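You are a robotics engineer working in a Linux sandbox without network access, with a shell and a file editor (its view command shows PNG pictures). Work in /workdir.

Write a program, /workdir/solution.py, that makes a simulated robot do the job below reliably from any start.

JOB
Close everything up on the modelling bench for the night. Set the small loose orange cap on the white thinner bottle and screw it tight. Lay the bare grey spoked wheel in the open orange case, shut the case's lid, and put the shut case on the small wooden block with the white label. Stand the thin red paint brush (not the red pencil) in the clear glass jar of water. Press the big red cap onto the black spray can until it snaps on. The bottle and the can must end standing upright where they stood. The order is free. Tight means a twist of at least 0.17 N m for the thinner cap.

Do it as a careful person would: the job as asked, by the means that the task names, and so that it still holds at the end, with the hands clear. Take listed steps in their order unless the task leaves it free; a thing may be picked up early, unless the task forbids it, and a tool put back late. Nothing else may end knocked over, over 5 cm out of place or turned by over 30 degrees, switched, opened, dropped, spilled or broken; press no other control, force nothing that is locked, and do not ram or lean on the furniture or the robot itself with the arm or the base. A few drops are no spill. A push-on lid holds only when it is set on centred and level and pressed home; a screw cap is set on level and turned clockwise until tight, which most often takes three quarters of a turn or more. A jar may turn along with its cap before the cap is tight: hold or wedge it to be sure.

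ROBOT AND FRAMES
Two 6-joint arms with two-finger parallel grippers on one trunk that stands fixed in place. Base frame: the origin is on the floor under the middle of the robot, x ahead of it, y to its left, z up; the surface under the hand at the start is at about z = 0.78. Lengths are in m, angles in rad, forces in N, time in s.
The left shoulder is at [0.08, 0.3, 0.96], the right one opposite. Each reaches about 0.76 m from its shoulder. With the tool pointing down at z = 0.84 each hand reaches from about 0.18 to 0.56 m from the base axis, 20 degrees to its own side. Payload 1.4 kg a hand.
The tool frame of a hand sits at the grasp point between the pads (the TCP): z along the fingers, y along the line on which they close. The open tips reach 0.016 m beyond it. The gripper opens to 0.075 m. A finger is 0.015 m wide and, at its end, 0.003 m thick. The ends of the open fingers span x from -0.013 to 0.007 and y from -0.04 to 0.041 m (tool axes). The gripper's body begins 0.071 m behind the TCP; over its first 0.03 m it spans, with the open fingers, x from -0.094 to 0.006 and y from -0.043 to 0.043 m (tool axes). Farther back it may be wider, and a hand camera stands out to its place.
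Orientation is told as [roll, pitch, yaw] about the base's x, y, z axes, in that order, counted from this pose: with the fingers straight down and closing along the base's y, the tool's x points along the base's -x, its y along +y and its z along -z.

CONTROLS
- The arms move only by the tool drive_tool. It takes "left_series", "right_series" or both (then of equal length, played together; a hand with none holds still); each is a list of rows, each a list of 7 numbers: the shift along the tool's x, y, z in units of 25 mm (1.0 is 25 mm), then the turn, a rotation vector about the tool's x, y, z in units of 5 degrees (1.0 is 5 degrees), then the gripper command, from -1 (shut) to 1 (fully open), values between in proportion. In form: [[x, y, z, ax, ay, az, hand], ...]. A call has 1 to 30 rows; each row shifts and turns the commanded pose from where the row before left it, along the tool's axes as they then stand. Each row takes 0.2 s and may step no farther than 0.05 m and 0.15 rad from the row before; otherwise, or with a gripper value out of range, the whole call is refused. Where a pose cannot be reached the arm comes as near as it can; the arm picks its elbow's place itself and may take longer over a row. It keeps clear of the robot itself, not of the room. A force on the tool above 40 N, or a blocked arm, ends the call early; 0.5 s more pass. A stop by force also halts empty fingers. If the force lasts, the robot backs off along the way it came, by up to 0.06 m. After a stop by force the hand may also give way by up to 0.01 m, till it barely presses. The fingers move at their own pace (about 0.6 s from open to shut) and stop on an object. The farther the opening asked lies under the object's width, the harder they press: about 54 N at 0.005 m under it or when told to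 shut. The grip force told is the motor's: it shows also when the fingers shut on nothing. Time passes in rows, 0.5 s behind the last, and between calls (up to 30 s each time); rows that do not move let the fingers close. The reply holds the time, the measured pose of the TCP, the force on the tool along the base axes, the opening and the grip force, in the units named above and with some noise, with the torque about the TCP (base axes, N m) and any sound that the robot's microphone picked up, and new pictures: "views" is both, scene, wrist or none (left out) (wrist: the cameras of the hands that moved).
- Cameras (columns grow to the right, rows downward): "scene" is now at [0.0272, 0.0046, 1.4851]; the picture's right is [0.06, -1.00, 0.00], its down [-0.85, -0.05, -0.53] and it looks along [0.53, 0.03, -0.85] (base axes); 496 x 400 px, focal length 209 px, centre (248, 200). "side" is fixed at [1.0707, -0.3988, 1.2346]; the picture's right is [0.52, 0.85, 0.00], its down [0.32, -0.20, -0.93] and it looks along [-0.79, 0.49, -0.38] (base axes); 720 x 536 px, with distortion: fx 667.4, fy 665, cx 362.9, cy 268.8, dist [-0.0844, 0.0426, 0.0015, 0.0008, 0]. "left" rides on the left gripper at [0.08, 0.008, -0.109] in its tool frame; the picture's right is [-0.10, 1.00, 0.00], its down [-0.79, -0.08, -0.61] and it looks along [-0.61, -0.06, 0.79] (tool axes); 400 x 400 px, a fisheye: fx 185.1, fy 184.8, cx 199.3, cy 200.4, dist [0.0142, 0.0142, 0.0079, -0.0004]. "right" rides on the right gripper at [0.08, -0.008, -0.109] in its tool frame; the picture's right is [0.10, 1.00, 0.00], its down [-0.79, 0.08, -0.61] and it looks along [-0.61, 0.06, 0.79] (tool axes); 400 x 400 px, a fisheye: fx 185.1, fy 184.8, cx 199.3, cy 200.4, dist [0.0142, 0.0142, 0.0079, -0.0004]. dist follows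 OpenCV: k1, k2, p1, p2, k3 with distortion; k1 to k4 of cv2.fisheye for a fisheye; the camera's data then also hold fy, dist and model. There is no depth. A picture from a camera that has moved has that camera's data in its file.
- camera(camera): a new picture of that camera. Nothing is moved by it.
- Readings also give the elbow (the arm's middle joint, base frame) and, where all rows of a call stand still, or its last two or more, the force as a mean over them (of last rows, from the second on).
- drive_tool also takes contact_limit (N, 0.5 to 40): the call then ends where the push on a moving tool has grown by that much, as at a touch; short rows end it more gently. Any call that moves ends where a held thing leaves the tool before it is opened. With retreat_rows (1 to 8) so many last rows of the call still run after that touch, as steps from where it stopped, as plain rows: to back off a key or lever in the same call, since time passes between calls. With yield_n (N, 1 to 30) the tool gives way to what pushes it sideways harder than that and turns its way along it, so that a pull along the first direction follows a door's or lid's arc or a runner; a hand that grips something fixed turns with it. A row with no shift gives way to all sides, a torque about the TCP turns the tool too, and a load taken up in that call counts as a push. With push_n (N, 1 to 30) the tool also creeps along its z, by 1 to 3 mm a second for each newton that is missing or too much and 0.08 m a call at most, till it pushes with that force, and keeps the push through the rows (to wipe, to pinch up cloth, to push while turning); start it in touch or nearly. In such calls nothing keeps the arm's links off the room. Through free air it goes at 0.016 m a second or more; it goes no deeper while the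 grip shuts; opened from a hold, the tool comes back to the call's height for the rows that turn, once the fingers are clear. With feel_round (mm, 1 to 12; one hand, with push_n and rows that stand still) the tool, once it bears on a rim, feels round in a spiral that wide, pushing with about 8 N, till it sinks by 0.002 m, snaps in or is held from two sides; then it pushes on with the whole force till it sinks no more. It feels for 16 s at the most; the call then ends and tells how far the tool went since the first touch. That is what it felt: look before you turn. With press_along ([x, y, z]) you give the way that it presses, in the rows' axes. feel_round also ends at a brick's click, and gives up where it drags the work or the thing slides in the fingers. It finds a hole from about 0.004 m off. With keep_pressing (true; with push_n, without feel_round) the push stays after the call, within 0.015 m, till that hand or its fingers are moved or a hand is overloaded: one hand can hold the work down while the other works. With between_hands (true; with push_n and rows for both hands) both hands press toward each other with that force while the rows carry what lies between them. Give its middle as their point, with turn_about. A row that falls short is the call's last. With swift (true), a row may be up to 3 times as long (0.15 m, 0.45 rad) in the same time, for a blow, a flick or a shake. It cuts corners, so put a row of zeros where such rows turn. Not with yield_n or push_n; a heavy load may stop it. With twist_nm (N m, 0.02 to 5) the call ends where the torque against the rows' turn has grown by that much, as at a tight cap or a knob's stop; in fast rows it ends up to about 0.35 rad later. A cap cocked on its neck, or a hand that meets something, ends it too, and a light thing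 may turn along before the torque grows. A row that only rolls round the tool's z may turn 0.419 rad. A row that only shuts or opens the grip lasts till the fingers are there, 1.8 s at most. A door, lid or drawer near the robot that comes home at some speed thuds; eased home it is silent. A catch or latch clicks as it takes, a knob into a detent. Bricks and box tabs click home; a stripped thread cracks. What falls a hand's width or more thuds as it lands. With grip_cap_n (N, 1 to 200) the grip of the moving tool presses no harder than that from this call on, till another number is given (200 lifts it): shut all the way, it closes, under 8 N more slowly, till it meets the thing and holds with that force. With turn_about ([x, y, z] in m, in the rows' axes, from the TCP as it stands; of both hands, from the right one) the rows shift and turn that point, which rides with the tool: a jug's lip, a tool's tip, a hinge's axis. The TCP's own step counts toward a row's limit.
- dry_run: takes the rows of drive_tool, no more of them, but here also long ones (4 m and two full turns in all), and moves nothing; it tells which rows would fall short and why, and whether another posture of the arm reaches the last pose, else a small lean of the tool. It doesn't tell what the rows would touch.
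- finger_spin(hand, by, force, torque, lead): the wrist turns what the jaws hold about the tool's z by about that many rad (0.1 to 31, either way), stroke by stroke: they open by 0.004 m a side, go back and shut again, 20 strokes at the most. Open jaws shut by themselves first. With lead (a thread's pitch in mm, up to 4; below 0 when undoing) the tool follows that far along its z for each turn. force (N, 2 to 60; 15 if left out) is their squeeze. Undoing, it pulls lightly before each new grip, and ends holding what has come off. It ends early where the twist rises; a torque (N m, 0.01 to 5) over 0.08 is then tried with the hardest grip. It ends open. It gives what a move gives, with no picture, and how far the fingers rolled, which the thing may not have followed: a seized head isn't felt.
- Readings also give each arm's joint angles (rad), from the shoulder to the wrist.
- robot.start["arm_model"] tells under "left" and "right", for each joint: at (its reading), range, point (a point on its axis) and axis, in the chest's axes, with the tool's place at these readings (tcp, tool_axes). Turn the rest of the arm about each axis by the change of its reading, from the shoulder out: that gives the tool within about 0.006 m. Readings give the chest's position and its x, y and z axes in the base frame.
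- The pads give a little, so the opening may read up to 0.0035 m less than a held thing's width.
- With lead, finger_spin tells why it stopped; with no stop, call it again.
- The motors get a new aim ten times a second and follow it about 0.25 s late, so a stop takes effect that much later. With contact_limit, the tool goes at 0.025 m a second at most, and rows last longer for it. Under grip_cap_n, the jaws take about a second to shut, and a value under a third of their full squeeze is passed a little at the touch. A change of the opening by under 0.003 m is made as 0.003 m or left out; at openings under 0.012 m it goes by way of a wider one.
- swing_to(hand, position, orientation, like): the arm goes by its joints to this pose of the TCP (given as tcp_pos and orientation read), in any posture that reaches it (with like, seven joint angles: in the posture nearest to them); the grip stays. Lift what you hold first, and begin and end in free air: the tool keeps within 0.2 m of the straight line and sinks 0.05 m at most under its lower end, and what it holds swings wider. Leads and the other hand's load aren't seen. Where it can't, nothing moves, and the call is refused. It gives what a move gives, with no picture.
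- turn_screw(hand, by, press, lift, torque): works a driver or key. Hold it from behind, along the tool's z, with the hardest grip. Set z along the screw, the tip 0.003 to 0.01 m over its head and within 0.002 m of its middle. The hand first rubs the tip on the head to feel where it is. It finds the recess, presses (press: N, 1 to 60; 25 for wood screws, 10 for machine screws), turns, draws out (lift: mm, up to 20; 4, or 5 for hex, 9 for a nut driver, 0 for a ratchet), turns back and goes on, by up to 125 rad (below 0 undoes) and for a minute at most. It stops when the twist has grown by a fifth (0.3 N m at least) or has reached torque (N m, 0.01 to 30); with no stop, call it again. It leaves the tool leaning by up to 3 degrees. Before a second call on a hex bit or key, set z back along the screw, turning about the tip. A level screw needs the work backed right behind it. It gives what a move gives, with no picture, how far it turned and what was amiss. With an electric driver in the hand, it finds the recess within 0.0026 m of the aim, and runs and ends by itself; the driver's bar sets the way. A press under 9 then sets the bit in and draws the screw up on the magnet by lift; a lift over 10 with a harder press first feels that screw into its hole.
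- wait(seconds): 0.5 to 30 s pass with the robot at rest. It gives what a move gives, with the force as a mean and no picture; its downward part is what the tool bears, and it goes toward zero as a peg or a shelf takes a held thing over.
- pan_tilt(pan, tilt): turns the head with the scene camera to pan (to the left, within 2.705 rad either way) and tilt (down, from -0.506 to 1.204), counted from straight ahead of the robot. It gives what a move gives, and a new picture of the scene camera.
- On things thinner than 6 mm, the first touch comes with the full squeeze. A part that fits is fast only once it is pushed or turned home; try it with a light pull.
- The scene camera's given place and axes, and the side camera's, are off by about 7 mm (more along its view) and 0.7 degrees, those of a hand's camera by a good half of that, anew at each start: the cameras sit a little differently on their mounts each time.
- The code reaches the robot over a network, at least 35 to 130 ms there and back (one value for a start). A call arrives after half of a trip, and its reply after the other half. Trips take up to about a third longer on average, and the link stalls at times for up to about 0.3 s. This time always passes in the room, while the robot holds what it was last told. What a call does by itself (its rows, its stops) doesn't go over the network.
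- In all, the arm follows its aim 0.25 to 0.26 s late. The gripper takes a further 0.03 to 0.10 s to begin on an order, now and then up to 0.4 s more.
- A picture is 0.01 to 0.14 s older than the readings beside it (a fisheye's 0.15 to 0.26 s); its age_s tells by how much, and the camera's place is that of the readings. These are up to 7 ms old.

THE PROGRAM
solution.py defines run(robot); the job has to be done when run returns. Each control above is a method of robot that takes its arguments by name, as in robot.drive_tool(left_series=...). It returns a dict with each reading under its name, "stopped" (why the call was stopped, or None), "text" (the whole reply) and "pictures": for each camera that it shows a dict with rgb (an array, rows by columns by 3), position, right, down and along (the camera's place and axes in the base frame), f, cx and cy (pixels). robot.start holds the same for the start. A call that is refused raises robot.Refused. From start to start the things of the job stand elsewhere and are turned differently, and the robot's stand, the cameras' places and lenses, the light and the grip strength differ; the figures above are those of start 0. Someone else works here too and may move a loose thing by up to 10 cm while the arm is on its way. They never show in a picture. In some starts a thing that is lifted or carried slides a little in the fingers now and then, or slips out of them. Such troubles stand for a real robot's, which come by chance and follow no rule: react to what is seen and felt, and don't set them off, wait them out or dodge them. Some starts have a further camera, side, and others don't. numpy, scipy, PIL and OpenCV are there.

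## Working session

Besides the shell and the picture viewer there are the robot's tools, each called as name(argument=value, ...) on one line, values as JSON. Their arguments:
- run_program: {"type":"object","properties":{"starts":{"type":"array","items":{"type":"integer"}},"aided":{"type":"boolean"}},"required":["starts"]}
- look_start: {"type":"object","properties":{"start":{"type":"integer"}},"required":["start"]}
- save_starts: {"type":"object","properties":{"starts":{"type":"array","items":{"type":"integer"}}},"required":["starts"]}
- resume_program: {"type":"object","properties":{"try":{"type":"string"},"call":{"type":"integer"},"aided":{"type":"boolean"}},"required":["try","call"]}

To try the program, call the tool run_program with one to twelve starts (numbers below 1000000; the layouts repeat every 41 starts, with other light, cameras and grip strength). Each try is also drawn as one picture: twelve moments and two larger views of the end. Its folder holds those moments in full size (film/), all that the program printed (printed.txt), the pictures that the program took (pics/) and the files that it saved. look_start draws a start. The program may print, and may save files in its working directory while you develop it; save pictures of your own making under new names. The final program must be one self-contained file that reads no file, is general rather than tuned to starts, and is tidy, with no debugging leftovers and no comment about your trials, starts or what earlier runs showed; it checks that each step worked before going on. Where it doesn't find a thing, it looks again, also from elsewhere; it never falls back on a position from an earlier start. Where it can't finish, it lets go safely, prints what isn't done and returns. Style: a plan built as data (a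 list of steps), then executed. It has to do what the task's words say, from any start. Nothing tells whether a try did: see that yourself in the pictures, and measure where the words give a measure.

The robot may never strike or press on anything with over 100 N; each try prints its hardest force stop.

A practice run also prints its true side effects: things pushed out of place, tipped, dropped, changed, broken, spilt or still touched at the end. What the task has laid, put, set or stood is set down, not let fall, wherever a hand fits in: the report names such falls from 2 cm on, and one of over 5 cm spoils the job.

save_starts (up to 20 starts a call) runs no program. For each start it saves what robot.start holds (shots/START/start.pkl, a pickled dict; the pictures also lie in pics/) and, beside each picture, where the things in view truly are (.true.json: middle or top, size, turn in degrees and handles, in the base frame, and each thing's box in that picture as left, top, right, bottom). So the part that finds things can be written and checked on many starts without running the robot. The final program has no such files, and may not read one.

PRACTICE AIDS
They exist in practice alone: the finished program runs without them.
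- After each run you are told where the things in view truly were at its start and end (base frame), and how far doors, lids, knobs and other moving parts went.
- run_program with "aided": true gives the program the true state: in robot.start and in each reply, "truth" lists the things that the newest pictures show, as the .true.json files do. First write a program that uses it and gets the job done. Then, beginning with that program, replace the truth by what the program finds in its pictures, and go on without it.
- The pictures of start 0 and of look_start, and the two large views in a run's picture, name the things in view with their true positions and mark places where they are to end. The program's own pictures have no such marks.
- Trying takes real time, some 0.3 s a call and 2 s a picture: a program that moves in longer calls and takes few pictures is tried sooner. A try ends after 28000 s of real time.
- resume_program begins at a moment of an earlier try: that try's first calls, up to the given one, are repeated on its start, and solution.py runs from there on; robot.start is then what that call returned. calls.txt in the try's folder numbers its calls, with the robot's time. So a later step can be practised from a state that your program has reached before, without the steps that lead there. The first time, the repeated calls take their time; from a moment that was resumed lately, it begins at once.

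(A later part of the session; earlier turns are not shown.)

```bash
cd /workdir && cat src/e_jobs.py
```

```text
# ---------------------------------------------------------------- choosing grasps and ways

AROUND = np.radians(np.arange(0, 360, 10))
HOVER = 0.05
TIP = np.array([-0.003, 0, 0.016])                    # the ends of the shut fingers, in the tool's frame
FLAT = {"brush": 1.0, "wheel": 0.5}                   # what is taken with the fingertips on the bench, and how firmly
CRAMPED = 5.0                                         # the cost of a way that may graze something


def grasp(point, tilt, depth, yaw=0.0):
    """A tool pose in a thing's frame that pinches it at a point, so far beyond the TCP."""
    return frame(point, pointing(yaw, np.radians(tilt))) @ frame([0.003, 0, -depth])


def turned(T, angles):
    """A pose turned about its own z."""
    return T @ frame(np.zeros(3), spin(2, angles))


def column(poses, height):
    """Poses with the vertical way down to them."""
    return np.array([shifted(poses, UP * height * s) for s in (0, 0.2, 0.5, 1)])


def best_way(rig, hand, ways, width, ignore=(), cost=0.0, limit=np.inf, load=None):
    """The cost and the number of the way (second axis) that a hand follows with the most ease and room."""
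    q = hand.joints_for(ways)
    slack = hand.arm.slack(q).min(0)
    strain = 4 * np.maximum(0.25 - slack, 0) + 0.2 * np.abs(q[0, :, 4]) + 0.1 * np.abs(q[0, :, 5])
    for posture in hand.shunned:
        strain += 3 * np.exp(-((q - posture) ** 2).sum(-1) / 0.3 ** 2).max(0)
    cost = cost + np.where(slack > 0.04, strain, np.inf)
    best, number = limit, None
    for part in np.array_split(np.argsort(cost), len(cost) // 8 + 1):
        part = part[cost[part] < best]
        if not len(part):
            break
        room = rig.clearances(hand, q[:, part], width, load, ignore, floor=BENCH - 0.03).min((0, 2))
        total = cost[part] + np.interp(room, [-0.003, 0.003, 0.005, 0.015, 0.025], [12, CRAMPED, 2, 0.5, 0], left=np.inf)
        if total.min() < best:
            best, number = total.min(), part[np.argmin(total)]
    return (np.inf, None) if number is None else (best, number)


class Carry:
    """How a thing may be carried: grasps with their costs, and a function that gives the thing's ways into its target."""

    def __init__(self, thing, grasps, opening, ways, target=None, costs=0.0, force=200, width=None, lift=HOVER):
        self.thing, self.grasps, self.opening, self.force, self.width = thing, grasps, opening, force, width or thing.width
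        self.ways, self.target, self.costs, self.lift = ways, target, costs, lift

    def choose(self, rig):
        """Settle on a hand, a grasp and a way, and tell their cost. A round thing's frame is turned to suit the grasp."""
        thing, best = self.thing, (np.inf,)
        starts = turned(thing.T, AROUND if thing.round else [0.0])
        for hand in rig.hands:
            for G, cost in self.grasps:
                total, start = best_way(rig, hand, column(starts @ G, HOVER), self.opening, (thing,), cost, best[0])
                if start is not None:
                    total, way = self.best_goal(rig, hand, G, total, best[0])
                    if way is not None:
                        best = total, hand, G, starts[start], way
        if len(best) > 1:
            _, self.hand, self.G, thing.T, self.way = best
            log('plan', thing.name, '%.2f' % best[0], self.hand.side, 'q', np.degrees(self.hand.joints_for(thing.T @ self.G)).round(), np.degrees(self.hand.joints_for(self.goal() @ self.G)).round())
        return best[0]

    def best_goal(self, rig, hand, G, cost=0.0, limit=np.inf):
        ignore = [thing for thing in rig.things.values() if thing is self.target or self.thing in (thing, thing.base)]
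        return best_way(rig, hand, self.ways() @ G, self.width + 0.008, ignore, cost + self.costs, limit, apply(inverse(G), self.thing.outline))

    def goal(self, stage=0):
        return self.ways()[stage, self.way]

    def tool(self, T):
        """The tool's pose that puts the held thing at T."""
        return T @ inverse(self.hand.hold)

    def pick(self, rig):
        """Take the thing from where it lies, and lift it."""
        thing = self.thing
        for _ in range(4):
            check(self.choose(rig) < np.inf, "no way to carry the " + thing.name)
            hand, G, expected = self.hand, self.G, thing.T
            rig.park(rig.other(hand))
            hand.opening = self.opening
            rig.travel(hand, shifted(thing.T @ G, UP * HOVER))
            rig.look(hand, thing)
            if near(expected, thing.T) and hand.slack(column(thing.T @ G, HOVER)).min() > 0.02:
                break
        else:
            raise Trouble("the %s does not keep its place" % thing.name)
        check(any(self.pinch(rig, force) for force in (7, 12, 16)), "the %s is not between the fingers" % thing.name)
        hand.take(thing, inverse(G)[1, 3])
        thing.base = None
        start = hand.pose
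        rig.slide(hand, shifted(start, UP * 0.015), 0.005)
        rig.look(hand, thing)
        rig.slide(hand, shifted(start, UP * self.lift))

    def pinch(self, rig, force):
        """Go down to the thing and shut the fingers. A flat thing is caught only with the fingertips pressed on the bench."""
        thing, hand, G = self.thing, self.hand, self.G
        tips = (G @ [*TIP, 1])[2]
        above = thing.points[:, 2].max() - tips + 0.012
        rig.line_up(hand, lambda: shifted(thing.T @ G, UP * above), [thing])
        if thing.name in FLAT:
            rig.slide(hand, thing.T @ G, 0.005)
            rig.press(hand, thing.T @ G, TIP, 0, FLAT[thing.name] * force, rest=1)
        else:
            rig.line_up(hand, lambda: thing.T @ G, [thing], 0.003)
        rig.grip(hand, 0, self.force)
        if max(self.width - 0.005, 0.4 * self.width) < hand.width < 1.05 * self.width + 0.0018:
            return True
        rig.grip(hand, self.opening)
        rig.slide(hand, shifted(thing.T @ G, UP * above), 0.008)
        rig.look(hand, thing)
        return False

    def bring(self, rig):
        """Carry the thing to the beginning of its way into the target, wherever that now is."""
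        for _ in range(4):
            _, self.way = self.best_goal(rig, self.hand, inverse(self.hand.hold))
            if self.way is None:
                raise Trouble("no way on with the " + self.thing.name)
            expected = self.goal(-1)
            rig.travel(self.hand, self.tool(expected))
            rig.look(self.hand, *filter(None, (self.thing, self.target)))
            if near(expected, self.goal(-1)) and self.hand.slack(self.tool(self.ways()[:, self.way])).min() > 0.01:
                return
        raise Trouble("no steady way on with the " + self.thing.name)

    def set_down(self, rig):
        """Lower the thing until it rests at its goal."""
        rig.slide(self.hand, self.tool(shifted(self.goal(), -0.002 * UP)), 0.004, rest=1)
        return self.thing.place[2] - self.goal()[2, 3] < 0.004


def release(rig, hand, opening, rise):
    rig.grip(hand, opening)
    hand.load = None
    rig.slide(hand, shifted(hand.pose, UP * rise), 0.008)


def confirm(rig, thing):
    host = rig.things[SEATS[thing.name][0]]
    check(rig.seated(thing), "the %s has not stayed on the %s" % (thing.name, host.name))
    thing.base = host


def spots_around(rig, place):
    """Poses on the bench about a place, no nearer to its front edge than things have stood, and what their distance costs."""
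    spots = [(x, place[1] + y, BENCH) for x in np.arange(rig.front + 0.02, 0.53, 0.045) for y in (-0.12, -0.06, 0, 0.06, 0.12)]
    poses = turned(frame(spots)[:, None], AROUND[::2]).reshape(-1, 4, 4)
    return poses, 4 * np.linalg.norm(poses[:, :3, 3] - place, axis=1)


def inspect(rig, point, *things, hands=None):
    """Look at things from a viewpoint of their own, with a point of them well ahead of the fingers."""
    poses = np.array([grasp(point, tilt, depth, yaw) for depth in (0.13, 0.17) for tilt in (10, 25, 40, 55) for yaw in AROUND[::2]])
    targets = point + 0.02 * np.vstack([np.eye(3), -np.eye(3)])
    shapes = [(thing.looks, thing.T) for thing in rig.things.values() if thing.T is not None and thing not in things
              and all(thing is not hand.load for hand in rig.hands)]
    costs = np.array([6 * hidden(eye, targets, shapes).mean() for eye in apply(poses, CAMERA_BALLS[:1, :3])[:, 0]])
    costs += 0.5 * (1 + poses[:, 2, 2])
    plans = [(*best_way(rig, hand, poses[None], hand.width, cost=costs, load=hand.cargo), hand)
             for hand in hands or rig.hands]
    _, k, hand = min(plans, key=lambda plan: plan[0])
    if k is None:
        raise NoWay("no viewpoint for the " + things[0].name)
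    rig.park(rig.other(hand))
    rig.travel(hand, poses[k])
    check(rig.look(hand, *things), "the %s does not show" % things[0].name)
    return hand


def make_room(rig, job, bearable, thing, grasps, width, cost_of_yaw):
    """If a carry would be awkward, first take a thing by a thin part and lay it on a free spot nearby, turned more handily."""
    cost, opening = job.choose(rig), width + 0.025
    if cost < bearable:
        return
    poses, costs = spots_around(rig, thing.place)
    costs = costs + cost_of_yaw(np.arctan2(poses[:, 1, 0], poses[:, 0, 0]))
    carry = Carry(thing, grasps, opening, lambda: column(poses, 0.03), costs=costs, width=width)
    if carry.choose(rig) < cost:
        carry.pick(rig)
        carry.bring(rig)
        carry.set_down(rig)
        release(rig, carry.hand, opening, HOVER)
        rig.look(carry.hand, thing)


# ---------------------------------------------------------------- the thinner

RIM = 0.116
HOLD = grasp((0, 0, 0.067), 70, 0.003)                # the left hand on the bottle
LIFT = 0.014
STROKE = np.radians(22)
TIGHT = 0.40                                          # as the motors tell it, whose friction may be 0.15 N m of that


def hooking(x, z, lean):
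    """The cap over the bottle's rim: shifted, and leaning about the inner edge at its back."""
    return frame([x - 0.011, 0, z], spin(1, -np.radians(lean))) @ frame([0.011, 0, 0])


def set_thinner_cap(rig):
    """The cap fits closely, so it is hooked over the rim aslant and then rolled level."""
    cap, bottle = rig.things["orange cap"], rig.things["bottle"]
    marks = np.array([hooking(0, -0.011, 0), hooking(0, 0.03, 0), hooking(-0.005, -0.002, 25), hooking(-0.005, 0.03, 25)])

    def rims():
        return turned(frame(bottle.place + UP * RIM), AROUND)

    def at(x, z, lean):
        return carry.tool(rims()[carry.way] @ hooking(x, z, lean))

    def seated():
        offset = cap.place - bottle.place
        return offset[2] < RIM - 0.0045 and np.linalg.norm(offset[:2]) < 0.006

    carry = Carry(cap, [(grasp((0, 0, 0.009), tilt, 0.010), tilt / 40) for tilt in (0, 10, 20, 30)], 0.05,
                  lambda: rims() @ marks[:, None], bottle)
    carry.pick(rig)
    carry.bring(rig)
    hand = carry.hand
    for ahead, low in np.array([(4.5, -4), (6, -5.5), (3.5, -2.5), (7, -7), (5, -4)]) / 1000:
        rig.line_up(hand, lambda: at(ahead - 0.0095, 0.006, 25), [cap, bottle])
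        rig.line_up(hand, lambda: at(ahead - 0.0095, low + 0.001, 25), [cap, bottle])
        way = [at(ahead - back, low, 25) for back in (0.007, 0.0045, 0.002, 0)]
        way += [at(ahead, low, lean) for lean in np.linspace(25, 0, 11)[1:]]
        way += [at(share * ahead, low - deeper, 0) for share, deeper in ((0.75, 0.002), (0.5, 0.004), (0, 0.006), (0, 0.007))]
        rig.drive({hand: hand.joints_for(np.array(way))}, rest=2)
        rig.look(hand, cap, bottle)
        if seated():
            release(rig, hand, 0.045, 0.03)
            rig.look(hand, bottle, cap)
            return confirm(rig, cap)
        rig.slide(hand, at(0, 0.012, 0), 0.004)
    raise Trouble("the cap does not go over the bottle's rim")


def way_to_cap(lean):
    """Poses by which the right hand comes to the cap, leaning away from the left hand."""
    G = grasp((0, 0, 0.116), -lean, 0.010)
    return np.array([shifted(grasp((0, 0, 0.116), 12 - lean, 0.010), [0.04, 0, 0.045]), shifted(G, [0.004, 0, 0.022]), G])


def plan_hold(rig):
    """The left hand's heading to the bottle, how far it moves it for the right hand to reach the cap, and that hand's way."""
    cap, bottle = rig.things["orange cap"], rig.things["bottle"]
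    holder, hand = rig.hands
    back = np.zeros(3) if bottle.home is None else (bottle.home - bottle.place) * [1, 1, 0]
    shifts = [UP * LIFT * back.any()] + [[d * np.cos(a), d * np.sin(a), LIFT] for d in (0.03, 0.06, 0.09, 0.12) for a in np.radians([130, 160, 190, 220])]
    stands = turned(frame(bottle.place), AROUND)
    load, leans = apply(inverse(HOLD), bottle.outline), (9, 13, 17, 21, 25)
    best = (np.inf,)
    for shift in np.array(shifts):
        works = shifted(stands, shift)
        _, middles, radii = holder.balls(holder.joints_for(works @ HOLD) - holder.zero)
        costs = []
        for lean in leans:
            way = way_to_cap(lean)
            q = hand.joints_for(np.array([works @ G for G in way] + [turned(works, a) @ way[-1] for a in (STROKE, -STROKE)]))
            slack = hand.arm.slack(q).min(0)
            # The robot keeps the right camera off the left wrist, and goes by its readings in that.
            camera = apply(hand.arm.forward(q), CAMERA_BALLS[:1, :3]) + holder.base
            room = (np.linalg.norm(camera - middles, axis=-1) - radii).min((0, 2)) - CAMERA_BALLS[0, 3]
            cost = 3 * np.maximum(0.15 - slack, 0) + 100 * np.maximum(0.044 + 0.008 * len(hand.shunned) - room, 0) + lean / 100
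            costs.append(np.where(slack > 0.03, cost, np.inf))
        cost = np.min(costs, 0) + 10 * np.linalg.norm(shift) + 0.5 * shift.any()
        ways = [stands @ HOLD @ frame([0, 0, -away]) for away in (0, 0.035, 0.07)]
        ways += [shifted(stands @ HOLD, by) for by in (shift, (shift + back) / 2, back)]
        total, k = best_way(rig, holder, np.array(ways), OPEN, (bottle, cap), cost, best[0], load)
        if k is not None:
            best = total, AROUND[k], shift, way_to_cap(leans[np.argmin(costs, 0)[k]])
    check(len(best) > 1, "no way to hold the bottle")
    log('screw plan %.2f' % best[0], np.degrees(best[1]).round(), best[2], 'lean', np.degrees(np.arcsin(best[3][2, 0, 2])).round())
    return best[1:]


def holds_bottle(rig):
    return abs(rig.hands[0].width - rig.things["bottle"].width) < 0.003


def tighten(rig, heading, way):
    """The right hand turns the cap, stroke by stroke, until it is tight."""
    cap = rig.things["orange cap"]
    holder, hand = rig.hands
    seen_with = None

    def axis(angle=0.0):
        """The bottle's foot, which goes along where the left hand gives way."""
        given = 0 if seen_with is None else holder.pose[:3, 3] - seen_with
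        return turned(frame(cap.place + given - UP * 0.107), heading + angle)

    def angle():
        R = (inverse(axis()) @ hand.pose @ inverse(way[-1]))[:3, :3]
        return np.arctan2(R[1, 0], R[0, 0])

    def turn_to(end, step, **options):
        angles = np.linspace(angle(), end, int(abs(end - angle()) / step) + 2)[1:]
        return rig.drive({hand: hand.joints_for(axis(angles) @ way[-1])}, **options)

    def twist():
        """The twist on the cap, as a mean of what both hands bear."""
        readings = []
        for _ in range(3):
            rig.stay(hand, 1)
            readings.append(hand.torque[2] - holder.torque[2])
        log('   twist', np.array(readings) / 2, hand.torque[2], holder.torque[2], holder.width * 1e3)
        return np.mean(readings) / 2

    def stroke():
        """One turn of the cap. Tells whether it is tight."""
        check(holds_bottle(rig), "the bottle slips in the fingers")
        turn_to(STROKE, 0.11)
        rig.settle(hand, axis(STROKE) @ way[-1], 0.002)
        rig.grip(hand, 0)
        check(abs(hand.width - cap.width) < 0.004, "the cap is not between the fingers")
        turn_to(-STROKE, 0.07, twist_nm=0.3)
        for aim in np.arange(angle(), -STROKE, -0.04)[1:]:
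            check(holds_bottle(rig), "the bottle slips in the fingers")
            rig.drive({hand: hand.joints_for(axis([aim]) @ way[-1])}, rest=2)
            if twist() > TIGHT:
                return True
        return False

    hand.opening = 0.04
    rig.travel(hand, axis() @ way[0])
    try:
        rig.look(hand, cap)
        hand.opening = 0.035
        rig.line_up(hand, lambda: axis() @ way[1], [cap])
        seen_with = holder.pose[:3, 3]
        rig.slide(hand, axis() @ way[2], 0.008)
        for _ in range(20):
            cap.fast = stroke()
            if cap.fast:
                turn_to(angle() + 0.02, 0.07)
                return
            rig.grip(hand, 0.034)
        raise Trouble("the cap does not get tight")
    finally:
        if gap(hand.pose, axis() @ way[-1])[0] < 0.035:
            rig.grip(hand, 0.04)
            turn_to(0, 0.11)
            for G in way[1::-1]:
                rig.slide(hand, axis() @ G)
        rig.park(hand)


def screw_thinner_cap(rig):
    """The left hand holds the bottle, within the right hand's reach, and stands it back in its place afterward."""
    cap, bottle, holder = rig.things["orange cap"], rig.things["bottle"], rig.hands[0]

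    def held(away=0.0):
        return turned(frame(np.r_[bottle.place[:2], BENCH]), heading) @ HOLD @ frame([0, 0, -away])

    def move_to(T):
        rig.slide(holder, T, 0.006)
        rig.settle(holder, T, 0.002)
        bottle.T, cap.T = (shifted(pose, holder.pose[:3, 3] - start[:3, 3]) for pose in poses)
        check(holds_bottle(rig), "the bottle has slipped out")

    for _ in range(3):
        heading, shift, way = plan_hold(rig)
        expected = held()
        holder.opening = OPEN
        rig.travel(holder, shifted(held(0.07), UP * 0.03))
        rig.look(holder, cap)
        if near(expected, held()):
            break
    for away in (0.04, 0):
        rig.line_up(holder, lambda: held(away), [cap], 0.003)
    rig.grip(holder, 0, 35)
    check(holds_bottle(rig), "the bottle is not between the fingers")
    start, poses = holder.pose, (bottle.T, cap.T)
    bottle.home = bottle.place if bottle.home is None else bottle.home
    home = shifted(start, (bottle.home - bottle.place) * [1, 1, 0])
    try:
        if shift.any():
            rig.slide(holder, shifted(start, UP * LIFT), 0.004)
            move_to(shifted(start, shift))
        tighten(rig, heading, way)
    finally:
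        if holds_bottle(rig) and rig.hands[1].parked:
            if shift.any():
                rig.slide(holder, shifted(home, UP * LIFT), 0.008)
            move_to(home)
            bottle.home = None
            rig.grip(holder, OPEN)
            rig.slide(holder, shifted(home @ frame([0, 0, -0.07]), UP * 0.01), 0.008)
    rig.look(holder, cap)


# ---------------------------------------------------------------- the wheel and its case

def lay_wheel(rig):
    wheel, case = rig.things["wheel"], rig.things["case"]
    check(rig.things["lid"].angle, "the case is shut")
    askew = np.radians(np.tile(np.arange(-20, 21, 5), 2))
    angles = askew + np.repeat([np.pi / 2, -np.pi / 2], 9)
    carry = Carry(wheel, [(grasp((0, 0, 0.0065), tilt, 0.011), abs(tilt) / 100) for tilt in range(-10, 45, 5)], OPEN,
                  lambda: column(turned(shifted(case.T, UP * 0.002), angles), 0.045), case, 10 * askew ** 2)
    walls = [(grasp(point, tilt, 0.008, yaw + back), tilt / 100) for tilt in (0, 15, 30, 45) for back in (0, np.pi)
             for point, yaw in (((0, -0.031, 0.016), 0), ((0.043, -0.015, 0.016), np.pi / 2), ((-0.043, -0.015, 0.016), np.pi / 2))]
    make_room(rig, carry, CRAMPED, case, walls, 0.0012, lambda yaw: 1 + np.sin(yaw))
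    carry.pick(rig)
    carry.bring(rig)
    for _ in range(4):
        rig.line_up(carry.hand, lambda: carry.tool(shifted(carry.goal(), UP * 0.03)), [wheel, case], 0.0015)
        if carry.set_down(rig):
            release(rig, carry.hand, wheel.width + 0.008, 0.045)
            rig.look(carry.hand, case, wheel)
            return confirm(rig, wheel)
    raise Trouble("the wheel does not go into the case")


def shut_case(rig):
    """The shut fingertips push the lid over and ease it down."""
    case, lid, wheel = rig.things["case"], rig.things["lid"], rig.things["wheel"]
    arc = [lid_frame(a) @ [0, -0.056, 0.0035, 1] for a in np.radians([*range(100, 12, -6), 12, 9, 6, 4, 2, 0, -2])]
    points = frame(np.array([arc[0] + [0, 0.024, 0.05, 0], arc[0] + [0, 0.024, 0, 0], *arc])[:, :3])
    tools = np.array([grasp((x, 0, 0), tilt, 0.016, yaw) for x in (0, -0.03, 0.03) for tilt in (-15, 0, 15, 30, 45) for yaw in AROUND[::2]])
    best = (np.inf,)
    for hand in rig.hands:
        ways = case.T @ points[:, None] @ tools
        room = rig.clearances(hand, hand.joints_for(ways[1]), 0.0).min(1)
        cost = np.where(room > 0.004, 60 * np.maximum(0.016 - room, 0), np.inf) + 15 * np.abs(apply(tools, TIP[None])[:, 0, 0]) + 2 * (1 + tools[:, 2, 2])
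        total, k = best_way(rig, hand, ways[[0, 1, 6, 12, -1]], 0.0, (case, lid, wheel), cost, best[0])
        if k is not None:
            best = total, hand, tools[k]
    check(len(best) > 1, "no way to the case's lid")
    _, hand, G = best
    log('lid plan', best[0], hand.side, np.degrees(hand.joints_for(case.T @ G)).round(), 'heading', np.degrees(np.arctan2(-G[1, 0], -G[0, 0])))
    rig.park(rig.other(hand))
    hand.opening, expected = 0.0, case.T
    rig.travel(hand, case.T @ points[0] @ G)
    rig.look(hand, case)
    check(near(expected, case.T), "the case has been moved")
    rig.slide(hand, case.T @ points[1] @ G, 0.008)
    rig.drive({hand: hand.paced(hand.joints_for(case.T @ points[2:] @ G), 0.012)})
    T = case.T @ points[-2] @ G
    rig.press(hand, T, TIP, 0, 9)
    left_open = hand.pose[2, 3] - T[2, 3]
    log('   lid gap', left_open * 1e3)
    rig.press(hand, T, TIP, 9, 0)
    rig.slide(hand, shifted(T, UP * 0.06))
    view = rig.wrist_view(hand)
    check(left_open < 0.009 and not rig.lid_shows(case.T, [view]), "the lid does not shut")
    lid.shut()
    rig.last_seen[wheel], wheel.T, wheel.fast = wheel.T, None, True
    rig.follow(case, view)


def put_case(rig):
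    case, block = rig.things["case"], rig.things["block"]
    # The tab at the middle of the lid keeps the fingers toward the case's ends, the farther the more they lean over it.
    ends = ((25, 0), (27, 10), (30, 20), (34, 30), (41, 45), (-35, 0), (-32, 10), (-28, 20), (-26, 30), (-26, 45))
    grasps = [(turned(np.eye(4), yaw) @ grasp((x / 1000, 0, 0.012), tilt, 0.009), tilt / 100 + 0.03 * (abs(x) - 25))
              for x, tilt in ends for yaw in (0, np.pi)]

    def ways():
        """Held by one end, the case may sag, and would turn over in a high fall. So it goes straight across at a middle height if it can."""
        down = column(turned(shifted(block.T, UP * 0.018), AROUND), 0.04)
        start = shifted(case.T, UP * (down[-1, 0, 2, 3] - case.place[2]))
        across = np.stack([between(start, T, 4) for T in down[-1]], 1)
        return np.concatenate([np.concatenate([down, way]) for way in (across, down[[-1] * 4])], 1)

    askew = np.abs(np.sin(2 * AROUND)) + 0.2 * np.abs(np.cos(AROUND))
    carry = Carry(case, grasps, OPEN, ways, block, np.r_[askew, askew + 2.5], lift=0.052)
    carry.pick(rig)
    carry.bring(rig)
    carry.set_down(rig)
    release(rig, carry.hand, OPEN, HOVER)
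    rig.look(carry.hand, case, block)
    confirm(rig, case)


# ---------------------------------------------------------------- the spray can

def cap_can(rig):
    cap, can = rig.things["red cap"], rig.things["can"]
    carry = Carry(cap, [(grasp((0, 0, 0.033), tilt, 0.008), abs(tilt - 35) / 60) for tilt in (5, 10, 15, 25, 35, 45, 55)], OPEN,
                  lambda: column(turned(frame(can.place + UP * 0.148), AROUND), 0.05), can, force=20)
    carry.pick(rig)
    carry.bring(rig)
    hand = carry.hand
    for _ in range(3):
        for height in (0.037, 0.02):
            rig.line_up(hand, lambda: carry.tool(shifted(carry.goal(), UP * height)), [cap, can])
        carry.set_down(rig)
        T, middle, force = carry.tool(carry.goal()), apply(hand.hold, np.array([[0, 0, 0.03]]))[0], 0
        try:
            while "snap" not in rig.heard and force < 22:
                rig.press(hand, T, middle, force, force + 4)
                force += 4
            rig.press(hand, T, middle, force, 0)
        finally:
            if "snap" in rig.heard:
                hand.load, cap.base, cap.fast = None, can, True
        if cap.fast:
            release(rig, hand, OPEN, 0.045)
            rig.look(hand, cap)
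            return confirm(rig, cap)
    raise Trouble("the red cap does not snap on")


# ---------------------------------------------------------------- the brush

def stand_brush(rig):
    brush, jar = rig.things["brush"], rig.things["jar"]
    if brush.T is None:
        return see_brush_standing(rig)
    leans = np.radians([0, 10, 20, 28])
    stands = [frame([-0.04 * np.tan(lean), 0, 0.006], spin(2, np.pi) @ spin(1, np.pi / 2 - lean)) @ frame([-0.085, 0, -0.0025]) for lean in leans]

    def ways():
        """The brush with its bristles on the jar's floor, leaning toward any heading, and drawn out from there."""
        poses = (turned(frame(jar.place), AROUND)[:, None] @ stands).reshape(-1, 4, 4)
        return np.array([poses @ frame([-out, 0, 0]) for out in (0, 0.05, 0.105)])

    grasps = [(grasp((x, 0, 0.004), tilt, 0.013, np.pi), abs(tilt) / 40 + 5 * abs(x + 0.045))
              for x in (-0.07, -0.05, -0.03) for tilt in (-28, -14, 0, 14, 28)]
    carry = Carry(brush, grasps, 0.03, ways, jar, np.tile(np.abs(leans - 0.33), len(AROUND)))
    middles = [(grasp((0, 0, 0.004), tilt, 0.013, yaw), tilt / 40) for tilt in (0, 14, 28) for yaw in (0, np.pi)]
    make_room(rig, carry, CRAMPED / 2, brush, middles, 0.004, lambda yaw: 2 * (1 + np.cos(yaw)))
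    carry.pick(rig)
    hand = inspect(rig, jar.place + UP * 0.03, jar, hands=[carry.hand])
    carry.bring(rig)
    rig.line_up(hand, lambda: carry.tool(carry.goal(-1)), [brush], 0.004)
    rig.slide(hand, carry.tool(carry.goal()), 0.008, rest=1)
    rig.grip(hand, 0.03)
    hand.load = None
    rig.grip(hand, OPEN)
    rig.slide(hand, shifted(hand.pose @ frame([0, 0, -0.05]), UP * 0.06))
    see_brush_standing(rig)


def see_brush_standing(rig):
    """The brush leans on the jar's rim, toward some heading."""
    brush, jar = rig.things["brush"], rig.things["jar"]
    view = rig.wrist_view(inspect(rig, jar.place + UP * 0.07, jar))
    leaning = frame([-0.024, 0, 0.006], spin(2, np.pi) @ spin(1, np.radians(61))) @ frame([-0.085, 0, -0.0025])
    freedom = np.diag([0.005, 0.005, 0.003, 0.06, 0.06, 0.1])
    fits = [Fit(brush.looks[:1], T, freedom, [view], rig.blockers(brush)) for T in turned(frame(jar.place), AROUND) @ leaning]
    fit = max(fits, key=lambda fit: fit.worth)
    log('   standing brush %.2f %d' % (fit.support, fit.length))
    check(fit.support > 0.3, "the brush does not stand in the jar")
    brush.T, brush.base, brush.fast = fit.T, jar, True
```

```bash
cd /workdir && cat src/d_hand.py
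```

```text
# ---------------------------------------------------------------- the hands

OPEN = 0.075
PLAY = np.radians([0.25, 0.55, 0.35, 0.22, 0.25, 0.25])     # by which friction makes each joint trail
CAMERA_BALLS = np.array([(0.083, 0, -0.113, 0.021), (0.05, 0, -0.117, 0.013), (0.025, 0, -0.119, 0.013), (0, 0, -0.12, 0.013)])
STIFFNESS = np.array([80, 80, 80, 10, 10, 10])     # of the joints, in N m per rad
DROOP = np.radians([0, 0.15, 0, 0, 0, 0])
DETOURS = sorted((np.array([x, y, z, 0, 0, yaw]) for x in (0, -0.04, 0.04, -0.08) for y in (0, -0.04, 0.04, -0.08, 0.08)
                  for z in (0, 0.03, 0.06, 0.1, 0.14) for yaw in (0, -0.6, 0.6, np.pi)), key=lambda detour: np.abs(detour) @ [1, 1, 4, 0, 0, 0.05])


class Trouble(Exception):
    """A step did not go as planned."""


class NoWay(Trouble):
    """The arm has no room or no reach for something."""


def check(holds, complaint):
    if not holds:
        raise Trouble(complaint)


@functools.cache
def gripper_points(width, spacing=0.006):
    """Points on the edges of the gripper, the fingers first."""
    points = []
    for part in gripper_parts(width)[2:]:
        for a, b in ((0, 4), (1, 5), (2, 6), (3, 7), (0, 2), (1, 3)):
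            points.append(np.linspace(part[a], part[b], int(np.linalg.norm(part[a] - part[b]) / spacing / 1.5) + 2)[:-1])
    for part in gripper_parts(width)[:2]:
        points.append(box_edges((part[-1] - part[0]) / 2, 0.02) + part.mean(0))
    return np.unique(np.concatenate(points).round(5), axis=0)


class Hand:
    """One arm with its gripper. Joint angles are as the robot reads them, poses are as they truly are."""

    def __init__(self, robot, side):
        self.robot, self.side = robot, side
        self.sign = 1 if side == "left" else -1
        self.arm = Arm(robot.start, side)
        self.zero, self.base, self.mount = np.zeros(6), np.zeros(3), np.eye(4)
        self.read(robot.start)
        self.rest = self.aim = self.read_joints
        self.parking = self.arm.solve(frame([0.25, 0.58 * self.sign, 1.02], pointing(self.sign, 0.2)))
        self.shunned = []                                        # postures in which the arm was stopped
        self.opening = OPEN
        self.balance = np.ones(3)
        self.load, self.trail = None, []                         # what it holds, and the postures that it has come through since

    def take(self, thing, middle):
        """Note that the fingers hold a thing, whose origin lies so far along their line from their middle."""
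        self.load, self.source, self.held_width = thing, thing.T, self.width
        self.hold = inverse(self.pose) @ thing.T
        self.hold[1, 3] = middle
        self.first_hold, self.trail = self.hold, []

    @property
    def cargo(self):
        """Points of the held thing, in the tool's frame."""
        return apply(self.hold, self.load.outline) if self.load else None

    def read(self, reply):
        R = Rotation.from_euler("xyz", reply[self.side + "_orientation"]).as_matrix() @ pointing(0)
        self.read_pose = frame(reply[self.side + "_tcp_pos"], R)
        self.read_joints = self.arm.solve(self.read_pose)
        self.width = reply[self.side + "_width"]
        self.force = np.array(reply.get(self.side + "_mean force", reply[self.side + "_force"]))
        self.torque = np.array(reply[self.side + "_torque"])

    @property
    def pose(self):
        return self.pose_at(self.read_joints)

    def pose_at(self, q):
        return shifted(self.arm.forward(q + self.zero), self.base)

    def joints_for(self, T):
        return self.arm.solve(shifted(T, -self.base)) - self.zero

    def slack(self, T):
        return self.arm.slack(self.joints_for(T))

    def raised(self, q, by):
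        """A posture with the shoulder and the elbow turned up."""
        return np.clip(q + by * np.array([0, -1, -0.5, 0.5, 0, 0]), self.arm.limits[:, 0] + 0.1, self.arm.limits[:, 1] - 0.1)

    @property
    def parked(self):
        return np.abs(self.read_joints - self.parking).max() < 0.1

    def balls(self, q):
        """The tool's pose, and the middles and radii of balls that fill the arm and the camera."""
        T, links = self.arm.links(q + self.zero)
        middles = [links[..., k, :] * (1 - s) + links[..., k + 1, :] * s for k in (0, 1) for s in np.arange(6) / 6]
        middles = np.concatenate([np.stack(middles, -2), links[..., 2:, :], apply(T, CAMERA_BALLS[:, :3])], -2)
        return shifted(T, self.base), middles + self.base, np.r_[[0.04] * 12, 0.047, 0.042, 0.038, CAMERA_BALLS[:, 3]]

    def body(self, q, width, load=None):
        """Middles and radii of balls for the whole arm: its gripper and the points of a load are balls of no size."""
        T, middles, radii = self.balls(q)
        points = np.concatenate([gripper_points(round(width, 3))] + ([] if load is None else [load]))
        return np.concatenate([middles, apply(T, points)], -2), np.r_[radii, np.zeros(len(points))]

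    def distance(self, points, q, width):
        """How far points are from this arm in a posture."""
        T, middles, radii = self.balls(q)
        squares = (points ** 2).sum(-1)[..., None] - 2 * points @ middles.T + (middles ** 2).sum(-1)
        room = (np.sqrt(np.abs(squares)) - radii).min(-1)
        local = (points - T[:3, 3]) @ T[:3, :3]
        near = np.linalg.norm(local - [-0.04, 0, -0.06], axis=-1) < 0.2
        if near.any():
            room[near] = np.min([room[near]] + [Convex(part).distance(local[near]) for part in gripper_parts(width)], 0)
        return room

    def leading(self, path):
        """Aims that take the joints along a path: ahead of them by their play."""
        lead, aims = self.aim + DROOP - self.read_joints, []
        for step, q in zip(np.diff([self.read_joints, *path], axis=0), path):
            lead = np.clip(lead + 2 * step, -PLAY, PLAY)
            aims.append(q + lead - DROOP)
        return aims

    def give(self, q, force, point):
        """By how much the aim must lie beyond a posture for a point of the tool to exert a force."""
        places = apply(self.arm.forward(np.vstack([q, q + 1e-5 * np.eye(6)])), point[None])[:, 0]
        return (places[1:] - places[0]) @ force / 1e-5 / STIFFNESS

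    def nudging(self, goal):
        """An aim that pushes the joints that are off their goal and leaves the others slack."""
        lead, miss = self.aim + DROOP - self.read_joints, goal - self.read_joints
        pushed = goal + np.sign(miss) * np.clip(np.sign(miss) * lead, 0.75 * PLAY, 2.5 * PLAY)
        eased = self.read_joints + lead - np.clip(0.6 * lead, -0.6 * PLAY, 0.6 * PLAY)
        return np.where(np.abs(miss) > np.radians(0.08), pushed, eased) - DROOP

    def rows(self, aims):
        """Rows for drive_tool that lead the command through these aims."""
        T = self.arm.forward([self.aim, *aims])
        self.aim = aims[-1]
        D = inverse(T[:-1]) @ T[1:]
        return np.c_[D[:, :3, 3] / 0.025, rotvec(D[:, :3, :3]) / np.radians(5), np.full(len(D), 2 * self.opening / OPEN - 1)].round(6)

    def paced(self, corners, stride=0.035):
        """A path through joint angles, cut into steps that one row can make."""
        path = [self.read_joints]
        for q in corners:
            T = self.arm.forward(np.linspace(path[-1], q, 11))
            need = max(max(d / stride, a / (3.2 * stride)) for d, a in map(gap, T, T[1:]))
            path += list(np.linspace(path[-1], q, int(10 * need) + 2)[1:])
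        return np.array(path[1:])

    def straight(self, T, stride=0.012):
        """The path of the joints for a straight move of the tool."""
        distance, angle = gap(self.pose, T)
        path = self.joints_for(between(self.pose, T, int(max(distance, angle / 5) / stride) + 1))
        if self.arm.slack(path).min() < -0.06:
            raise NoWay("the %s arm does not reach there" % self.side)
        return np.clip(path, *self.arm.limits.T)


class Rig:
    """The robot with what it knows of the bench."""

    def __init__(self, robot):
        self.robot = robot
        self.hands = [Hand(robot, side) for side in HANDS]
        self.things = job_things()
        self.head_mount, self.head_balance = np.eye(4), np.ones(3)
        self.heard, self.last_seen = "", {}
        self.front = None                                        # how near to the robot the bench is known to come
        self.chance = np.random.default_rng(0)

    def other(self, hand):
        return self.hands[hand is self.hands[0]]

    def note(self, reply):
        self.heard += str(reply.get("heard", ""))
        for hand in self.hands:
            hand.read(reply)
            if hand.load:
                hand.load.T = hand.pose @ hand.hold
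        return reply

    def check_loads(self):
        for hand in self.hands:
            if hand.load and hand.width < 0.4 * hand.held_width:
                thing, hand.load = hand.load, None
                self.last_seen[thing], thing.T = thing.T, None
                raise Trouble("the %s has slipped out" % thing.name)

    def command(self, aims, rest=0, views="none", expect="torque grew", **options):
        """Lead the hands' commands through their aims together. Any stop but the expected one is trouble."""
        count = max(map(len, aims.values())) + rest
        ways = {hand: np.array([hand.aim, *way] + [way[-1]] * (count - len(way))) for hand, way in aims.items()}
        poses = [hand.arm.forward(way) for hand, way in ways.items()]
        cuts = np.max([[int(max(d / 0.042, a / 0.135)) + 1 for d, a in map(gap, T, T[1:])] for T in poses], 0)
        series = {hand.side + "_series": hand.rows(np.vstack([np.linspace(a, b, n + 1)[1:] for a, b, n in zip(way, way[1:], cuts)]))
                  for hand, way in ways.items()}
        count = cuts.sum()
        for part in np.array_split(np.arange(count), -(-count // 30)):
            reply = self.note(self.robot.drive_tool(**{k: rows[part].tolist() for k, rows in series.items()}, **options,
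                                                    views=views if part[-1] == count - 1 else "none"))
            short = "".join(reply[key] for key in reply if "out of reach" in key)
            if reply["stopped"] or short:
                for hand in aims:
                    hand.aim = hand.read_joints
                if expect in (reply["stopped"] or "") or not reply["stopped"] and "would meet" not in short and part[-1] == count - 1:
                    break
                for hand in aims:
                    hand.shunned += [] if "left the tool" in str(reply["stopped"]) else [hand.read_joints]
                raise Trouble(reply["stopped"] or short)
            self.check_loads()
        return reply

    def drive(self, paths, free=False, **options):
        """Move hands along paths of their joints. Where they miss, the command has drifted from the aim, or they touch something."""
        moved = {hand: np.abs(path[-1] - hand.read_joints) > 8 * PLAY for hand, path in paths.items()}
        aims = {hand: hand.leading(path) for hand, path in paths.items()}
        reply = self.command(aims, **options)
        for hand, path in paths.items():
            miss = hand.read_joints - path[-1]
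            slight = np.clip(miss, -2 * PLAY, 2 * PLAY)
            log('   miss', np.degrees(miss).round(1)) if free and np.abs(miss / PLAY).max() > 4 else None
            if not reply["stopped"]:
                hand.aim = (aims[hand][-1] + miss - slight if free else hand.aim) + 0.4 * moved[hand] * slight
        return reply

    def stay(self, hand, rows, **options):
        return self.command({hand: [hand.aim] * rows}, **options)

    def slide(self, hand, T, stride=0.012, **options):
        return self.drive({hand: hand.straight(T, stride)}, **options)

    def settle(self, hand, T, within=0.0012, tries=4):
        """Nudge the tool until it stands where it should."""
        for _ in range(tries):
            distance, angle = gap(hand.pose, T)
            if distance < within and angle < 10 * within:
                break
            if distance > 0.006 or angle > 0.04:
                self.slide(hand, T, rest=1)
            else:
                self.command({hand: [hand.nudging(hand.joints_for(T))]}, rest=1)

    def press(self, hand, T, point, before, after, rest=2):
        """Let the force with which a point of the tool pushes down at the pose T change slowly."""
        q = hand.joints_for(T)
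        forces = np.linspace(before, after, int(abs(after - before) / 4) + 2)[1:]
        return self.command({hand: [q + hand.give(q, -UP * force, point) for force in forces]}, rest=rest, expect="blocked")

    def grip(self, hand, opening, force=200, **options):
        hand.opening = float(np.clip(opening, 0, OPEN))
        return self.stay(hand, 3, grip_cap_n=force, **options)

    # ------------------------------------------------------------ free ways

    def clearances(self, hand, q, width, load=None, ignore=(), floor=BENCH):
        """How far the arm keeps from a level, the other arm, the trunk and each thing (last axis), for each posture."""
        middles, radii = hand.body(q, width, load)
        other = self.other(hand)
        as_read = apply(hand.arm.forward(q) @ inverse(hand.pose_at(q)), middles)          # the robot guards its trunk by its readings
        rooms = [middles[..., 2] - floor, other.distance(middles, other.read_joints, other.width) - 0.02,
                 np.where(np.arange(len(radii)) < 9, 1.0, trunk_distance(as_read))]
        rooms += [thing.distance(middles) for thing in self.things.values()
                  if thing.T is not None and thing not in ignore and not (hand.load and hand.load in (thing, thing.base))]
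        return np.stack([(room - radii).min(-1) for room in rooms], -1)

    def free(self, hand, way, floor, margin):
        """Whether a way keeps a margin to everything, as far as its ends allow."""
        def room(q):
            return self.clearances(hand, q, max(hand.width, hand.opening), hand.cargo, floor=floor)

        tips = hand.pose_at(way)[:, None, :3, 3]
        needs = [end - 0.003 + 0.15 * np.linalg.norm(tips - tips[k], axis=-1) for k, end in zip((0, -1), room(way[[0, -1]]))]
        need = np.minimum(np.min(needs, 0), margin)
        return all((room(way[k::4]) >= need[k::4]).all() for k in range(min(4, len(way))))

    def route(self, hand, goal):
        """Corners of a free way in joint space, high over everything that is low."""
        here = hand.read_joints
        ways = [[goal]]
        for by in (0.1, 0.2, 0.35, 0.5, 0.7):
            ways += [[hand.raised((here + goal) / 2, by), goal], [hand.raised(here, by), hand.raised(goal, by), goal]]
        for spread in np.linspace(0.1, 0.6, 120):
            ways.append([hand.raised(q + self.chance.normal(0, spread / 2, 6), spread) for q in (here, goal)] + [goal])
        for corners in ways:
            stops = np.array([here, *corners])
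            way = np.vstack([np.linspace(a, b, int(np.abs(b - a).max() / 0.05) + 3) for a, b in zip(stops, stops[1:])])
            if hand.arm.slack(stops[1:]).min() > 0 and self.free(hand, way, BENCH + 0.05, 0.03):
                return corners
        raise NoWay("no free way for the %s arm" % hand.side)

    def travel(self, hand, T):
        goal = hand.joints_for(T)
        if hand.arm.slack(goal) < 0:
            raise NoWay("the %s arm does not reach there" % hand.side)
        corners = hand.load and self.level_route(hand, T) or self.route(hand, goal)
        log('   route', len(corners), 'level' * (len(corners) == 8)) if hand.load else None
        hand.trail += [hand.read_joints, *corners[:-1]]
        self.drive({hand: hand.paced(corners)}, free=True)

    def level_route(self, hand, T):
        """Postures of a free way that lifts and tilts the tool no more than it must, if there is one."""
        middle = between(hand.pose, T, 2)[0]
        for detour in DETOURS:
            corner = moved(middle, detour)
            way = hand.joints_for(np.array([hand.pose, *between(hand.pose, corner, 12), *between(corner, T, 12)]))
            if hand.arm.slack(way[1:]).min() > 0.01 and np.abs(np.diff(way, axis=0)).max() < 0.3 and self.free(hand, way, BENCH, 0.02):
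                return list(way[3::3])
        return None

    def park(self, hand):
        if not hand.parked:
            self.drive({hand: hand.paced(self.route(hand, hand.parking))}, free=True)

    # ------------------------------------------------------------ looking

    def wrist_view(self, hand):
        return View(self.stay(hand, 2, views="wrist")["pictures"][hand.side], hand)

    def blockers(self, thing, hand=None):
        """The shapes that may hide a thing, with their poses."""
        shapes = [(other.looks, other.T) for other in self.things.values() if other is not thing and other.T is not None]
        if hand:
            other = self.other(hand)
            shapes.append(([Convex(part) for part in gripper_parts(other.width)], other.pose))
        return shapes

    def known(self, thing):
        return [other for other in self.things.values() if other.T is not None and other.looks and thing not in (other, other.base)]

    def look(self, hand, *things):
        """Take a picture and bring the poses of these things up to date. Tells whether all of them showed in it."""
        view = self.wrist_view(hand)
        return all([self.follow_load(hand, view) if thing is hand.load else self.follow(thing, view) for thing in things])

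    def follow(self, thing, view):
        others = self.blockers(thing, view.hand)
        fit = fit_standing(thing, thing.T, [view], others)
        if fit.length < 40:
            return False
        if fit.support < 0.8 * thing.plain and not thing.base:
            found = Overlay([view], self.known(thing), thing.place, 0.13).find(thing, others)
            needed = max(0.45, thing.plain * (0.9 if fit.support > 0.45 * thing.plain else 0.65))
            if found.support > max(needed, fit.support + 0.15) and found.length > 0.5 * fit.length:
                fit = found
        check(fit.support > (0.3 if thing.base else 0.45) * thing.plain, "the %s is not where it was" % thing.name)
        if fit.support > 0.6 * thing.plain:
            thing.T = fit.T
        if thing.base and thing.base.round:
            # A cap shows more plainly than what it is on.
            thing.base.T = frame(np.r_[thing.place[:2], BENCH])
        return True

    def follow_load(self, hand, view):
        """A held thing keeps its first hold, unless the picture clearly shows that it has slid or swung between the pads."""
        thing, guess, axes = hand.load, hand.pose @ hand.first_hold, hand.pose[:3, :3]
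        lever = guess[:3, 3] - apply(hand.pose, np.array([[-0.003, 0, 0.01]]))[0]
        others, fits = self.blockers(thing), []
        log('   hidden %.2f' % hidden(view.eye, apply(guess, thing.outline), others).mean())
        if hidden(view.eye, apply(guess, thing.outline), others).mean() > 0.5:
            return False
        for shift, swing in ((0.002, 0.025), (0.006, 0.2)):
            turns = axes * [0.015, swing, 0.015]
            freedom = np.block([[axes * [shift, 0.0015, shift], np.cross(turns.T, lever).T], [np.zeros((3, 3)), turns]])
            fits.append(Fit(thing.gripped(hand.width), guess, freedom, [view], others))
        slid = fits[1].support > fits[0].support + 0.1
        fit = fits[int(slid)]
        if fit.length < 25:
            return False
        check(fit.support > 0.4 * thing.plain, "the %s does not sit right in the fingers" % thing.name)
        thing.T, hand.hold = fit.T, inverse(hand.pose) @ fit.T
        if slid:
            hand.first_hold = hand.hold
        return True

    def seated(self, thing):
        """Whether a thing is on what it is to go on."""
        name, height, play = SEATS[thing.name]
        if thing.T is None or self.things[name].T is None:
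            return False
        offset = thing.place - self.things[name].place
        return np.linalg.norm(offset[:2]) < play and abs(offset[2] - height) < 0.008

    def lid_shows(self, T, views):
        """Whether an open lid shows on the case at T."""
        case = self.things["case"]
        fit = Fit(lid_parts(), T @ lid_frame(np.radians(100)), np.diag([0.002] * 3 + [0.06] * 3), views, self.blockers(case))
        log('   open lid %.2f/%d' % (fit.support, fit.length))
        return fit.worth > 0.42

    def locate(self, thing, last, views):
        """The best fit of a thing: on the bench near where it was last, on its seat, or else anywhere."""
        others, thing.T = self.blockers(thing), last
        fits = []
        if last is not None:
            fits += [Overlay(views, self.known(thing), thing.place, 0.2).find(thing, others), fit_standing(thing, last, views, others)]
            if thing.name in SEATS:
                name, height, _ = SEATS[thing.name]
                places = [np.r_[T[:2, 3], BENCH + height] for T in (last, self.things[name].T) if T is not None]
                fits += [fit_standing(thing, frame(place, last[:3, :3]), views, others) for place in places]
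        if not any(fit.worth > 0.8 * thing.plain for fit in fits):
            fits.append(Overlay(views, self.known(thing)).find(thing, others))
        return max(fits, key=lambda fit: fit.worth)

    def take_stock(self, views):
        """Find every thing anew, and what it is on. What has been made fast on a thing goes along with it."""
        case, lid, wheel = (self.things[name] for name in ("case", "lid", "wheel"))
        for thing in self.things.values():
            if thing.T is not None:
                self.last_seen[thing] = thing.T
        sought = [thing for thing in self.things.values() if thing.looks and not thing.fast]
        for thing in sought:
            thing.T = None
        for again in (False, True):
            for thing in sought:
                if again and thing.T is not None and thing.name not in ("red cap", "case", "can", "orange cap"):
                    continue
                if thing is case:
                    lid.open()
                fit = self.locate(thing, self.last_seen.get(thing), views)
                if thing is case and case in self.last_seen and not self.lid_shows(fit.T, views):
                    lid.shut()
                    fit = self.locate(case, self.last_seen[case], views)
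                thing.T = fit.T if fit.worth > 0.75 * thing.plain else None
        for thing in self.things.values():
            if thing.fast and thing.round and thing.T is not None and thing.base.T is not None:
                thing.T = shifted(thing.base.T, UP * SEATS[thing.name][1])
            elif thing in sought and thing.name in SEATS:
                thing.base = self.things[SEATS[thing.name][0]] if self.seated(thing) else None
        if wheel.fast and lid.angle:
            wheel.fast = False
            self.take_stock(views)

    def line_up(self, hand, goal, things, within=0.002):
        """Bring the tool to a pose that depends on where things are, looking at them from there."""
        self.slide(hand, goal(), 0.008)
        for _ in range(3):
            self.settle(hand, goal(), 0.6 * within)
            self.look(hand, *things)
            distance, angle = gap(hand.pose, goal())
            check(distance < 0.03 and angle < 0.5, "the %s is not where it was" % things[-1].name)
            if distance < within:
                return
        self.settle(hand, goal(), 0.6 * within)
        check(gap(hand.pose, goal())[0] < 0.007, "the %s hand does not get to the %s" % (hand.side, things[-1].name))

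    def head_view(self):
        view = View(self.note(self.robot.pan_tilt(pan=0.0, tilt=1.0))["pictures"]["scene"])
        view.T, view.balance = view.told @ self.head_mount, self.head_balance
        return view

    def survey(self):
        """Lift both hands, take pictures from many postures and calibrate the arms on them."""
        for height in (0.94, 1.03):
            paths = {}
            for hand in self.hands:
                poses = frame(np.r_[hand.pose[:2, 3], height], pointing(hand.read_joints[0], np.radians(np.arange(0, 60, 3))))
                paths[hand] = hand.paced([hand.joints_for(poses[np.argmax(hand.slack(poses) > 0.05)])])
            self.drive(paths)
        views = []
        for x, y, z, *angles in SURVEY:
            yaw, tilt, sway = np.radians(angles)
            reply = self.drive({h: h.paced([h.joints_for(frame([x, y * h.sign, z], pointing(yaw * h.sign, tilt) @ spin(0, sway * h.sign)))])
                                for h in self.hands}, free=True, rest=3, views="wrist")
            views += [View(reply["pictures"][hand.side], hand) for hand in self.hands]
        self.drive({hand: hand.paced([hand.parking]) for hand in self.hands}, free=True)
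        views.append(self.head_view())
        self.head_mount, agreed = calibrate(self.hands, views)
        for hand in self.hands:
            own = [view for view in views if view.hand is hand]
            hand.balance[:] = white_balance(own)
            for view in own:
                view.mask_gripper()
        self.head_balance[:] = white_balance(views[-1:])
        return views

    def tour(self):
        """Pictures of the bench from postures about those of the survey, as far as there is room for them."""
        views = []
        for hand in self.hands:
            for x, y, z, *angles in np.array(SURVEY[:1] + SURVEY[3:8]) + self.chance.normal(0, [0.025, 0.025, 0, 10, 3, 3], (6, 6)):
                yaw, tilt, sway = np.radians(angles)
                T = frame([x, y * hand.sign, z + 0.02], pointing(yaw * hand.sign, tilt + 0.15) @ spin(0, sway * hand.sign))
                if hand.slack(T) > 0.03 and self.clearances(hand, hand.joints_for(T), hand.width, hand.cargo).min() > 0.025:
                    with contextlib.suppress(NoWay):
                        self.travel(hand, T)
                        views.append(self.wrist_view(hand))
            with contextlib.suppress(NoWay):
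                self.park(hand)
        return views + [self.head_view()]


# Postures of the left hand for the survey (x, y, z, yaw, tilt, sway); the right hand mirrors them.
SURVEY = [(0.36, 0.32, 1.02, 0, 8, 0), (0.30, 0.45, 1.02, 25, 5, 0), (0.30, 0.30, 1.02, 60, 0, 0),
          (0.30, 0.30, 1.03, 0, 30, 0), (0.45, 0.30, 1.03, 0, 20, -25), (0.50, 0.25, 1.05, -15, 35, 0),
          (0.42, 0.20, 1.04, -45, 25, 0), (0.33, 0.18, 1.02, -90, 0, -10), (0.27, 0.20, 1.00, -20, 0, 0)]
```

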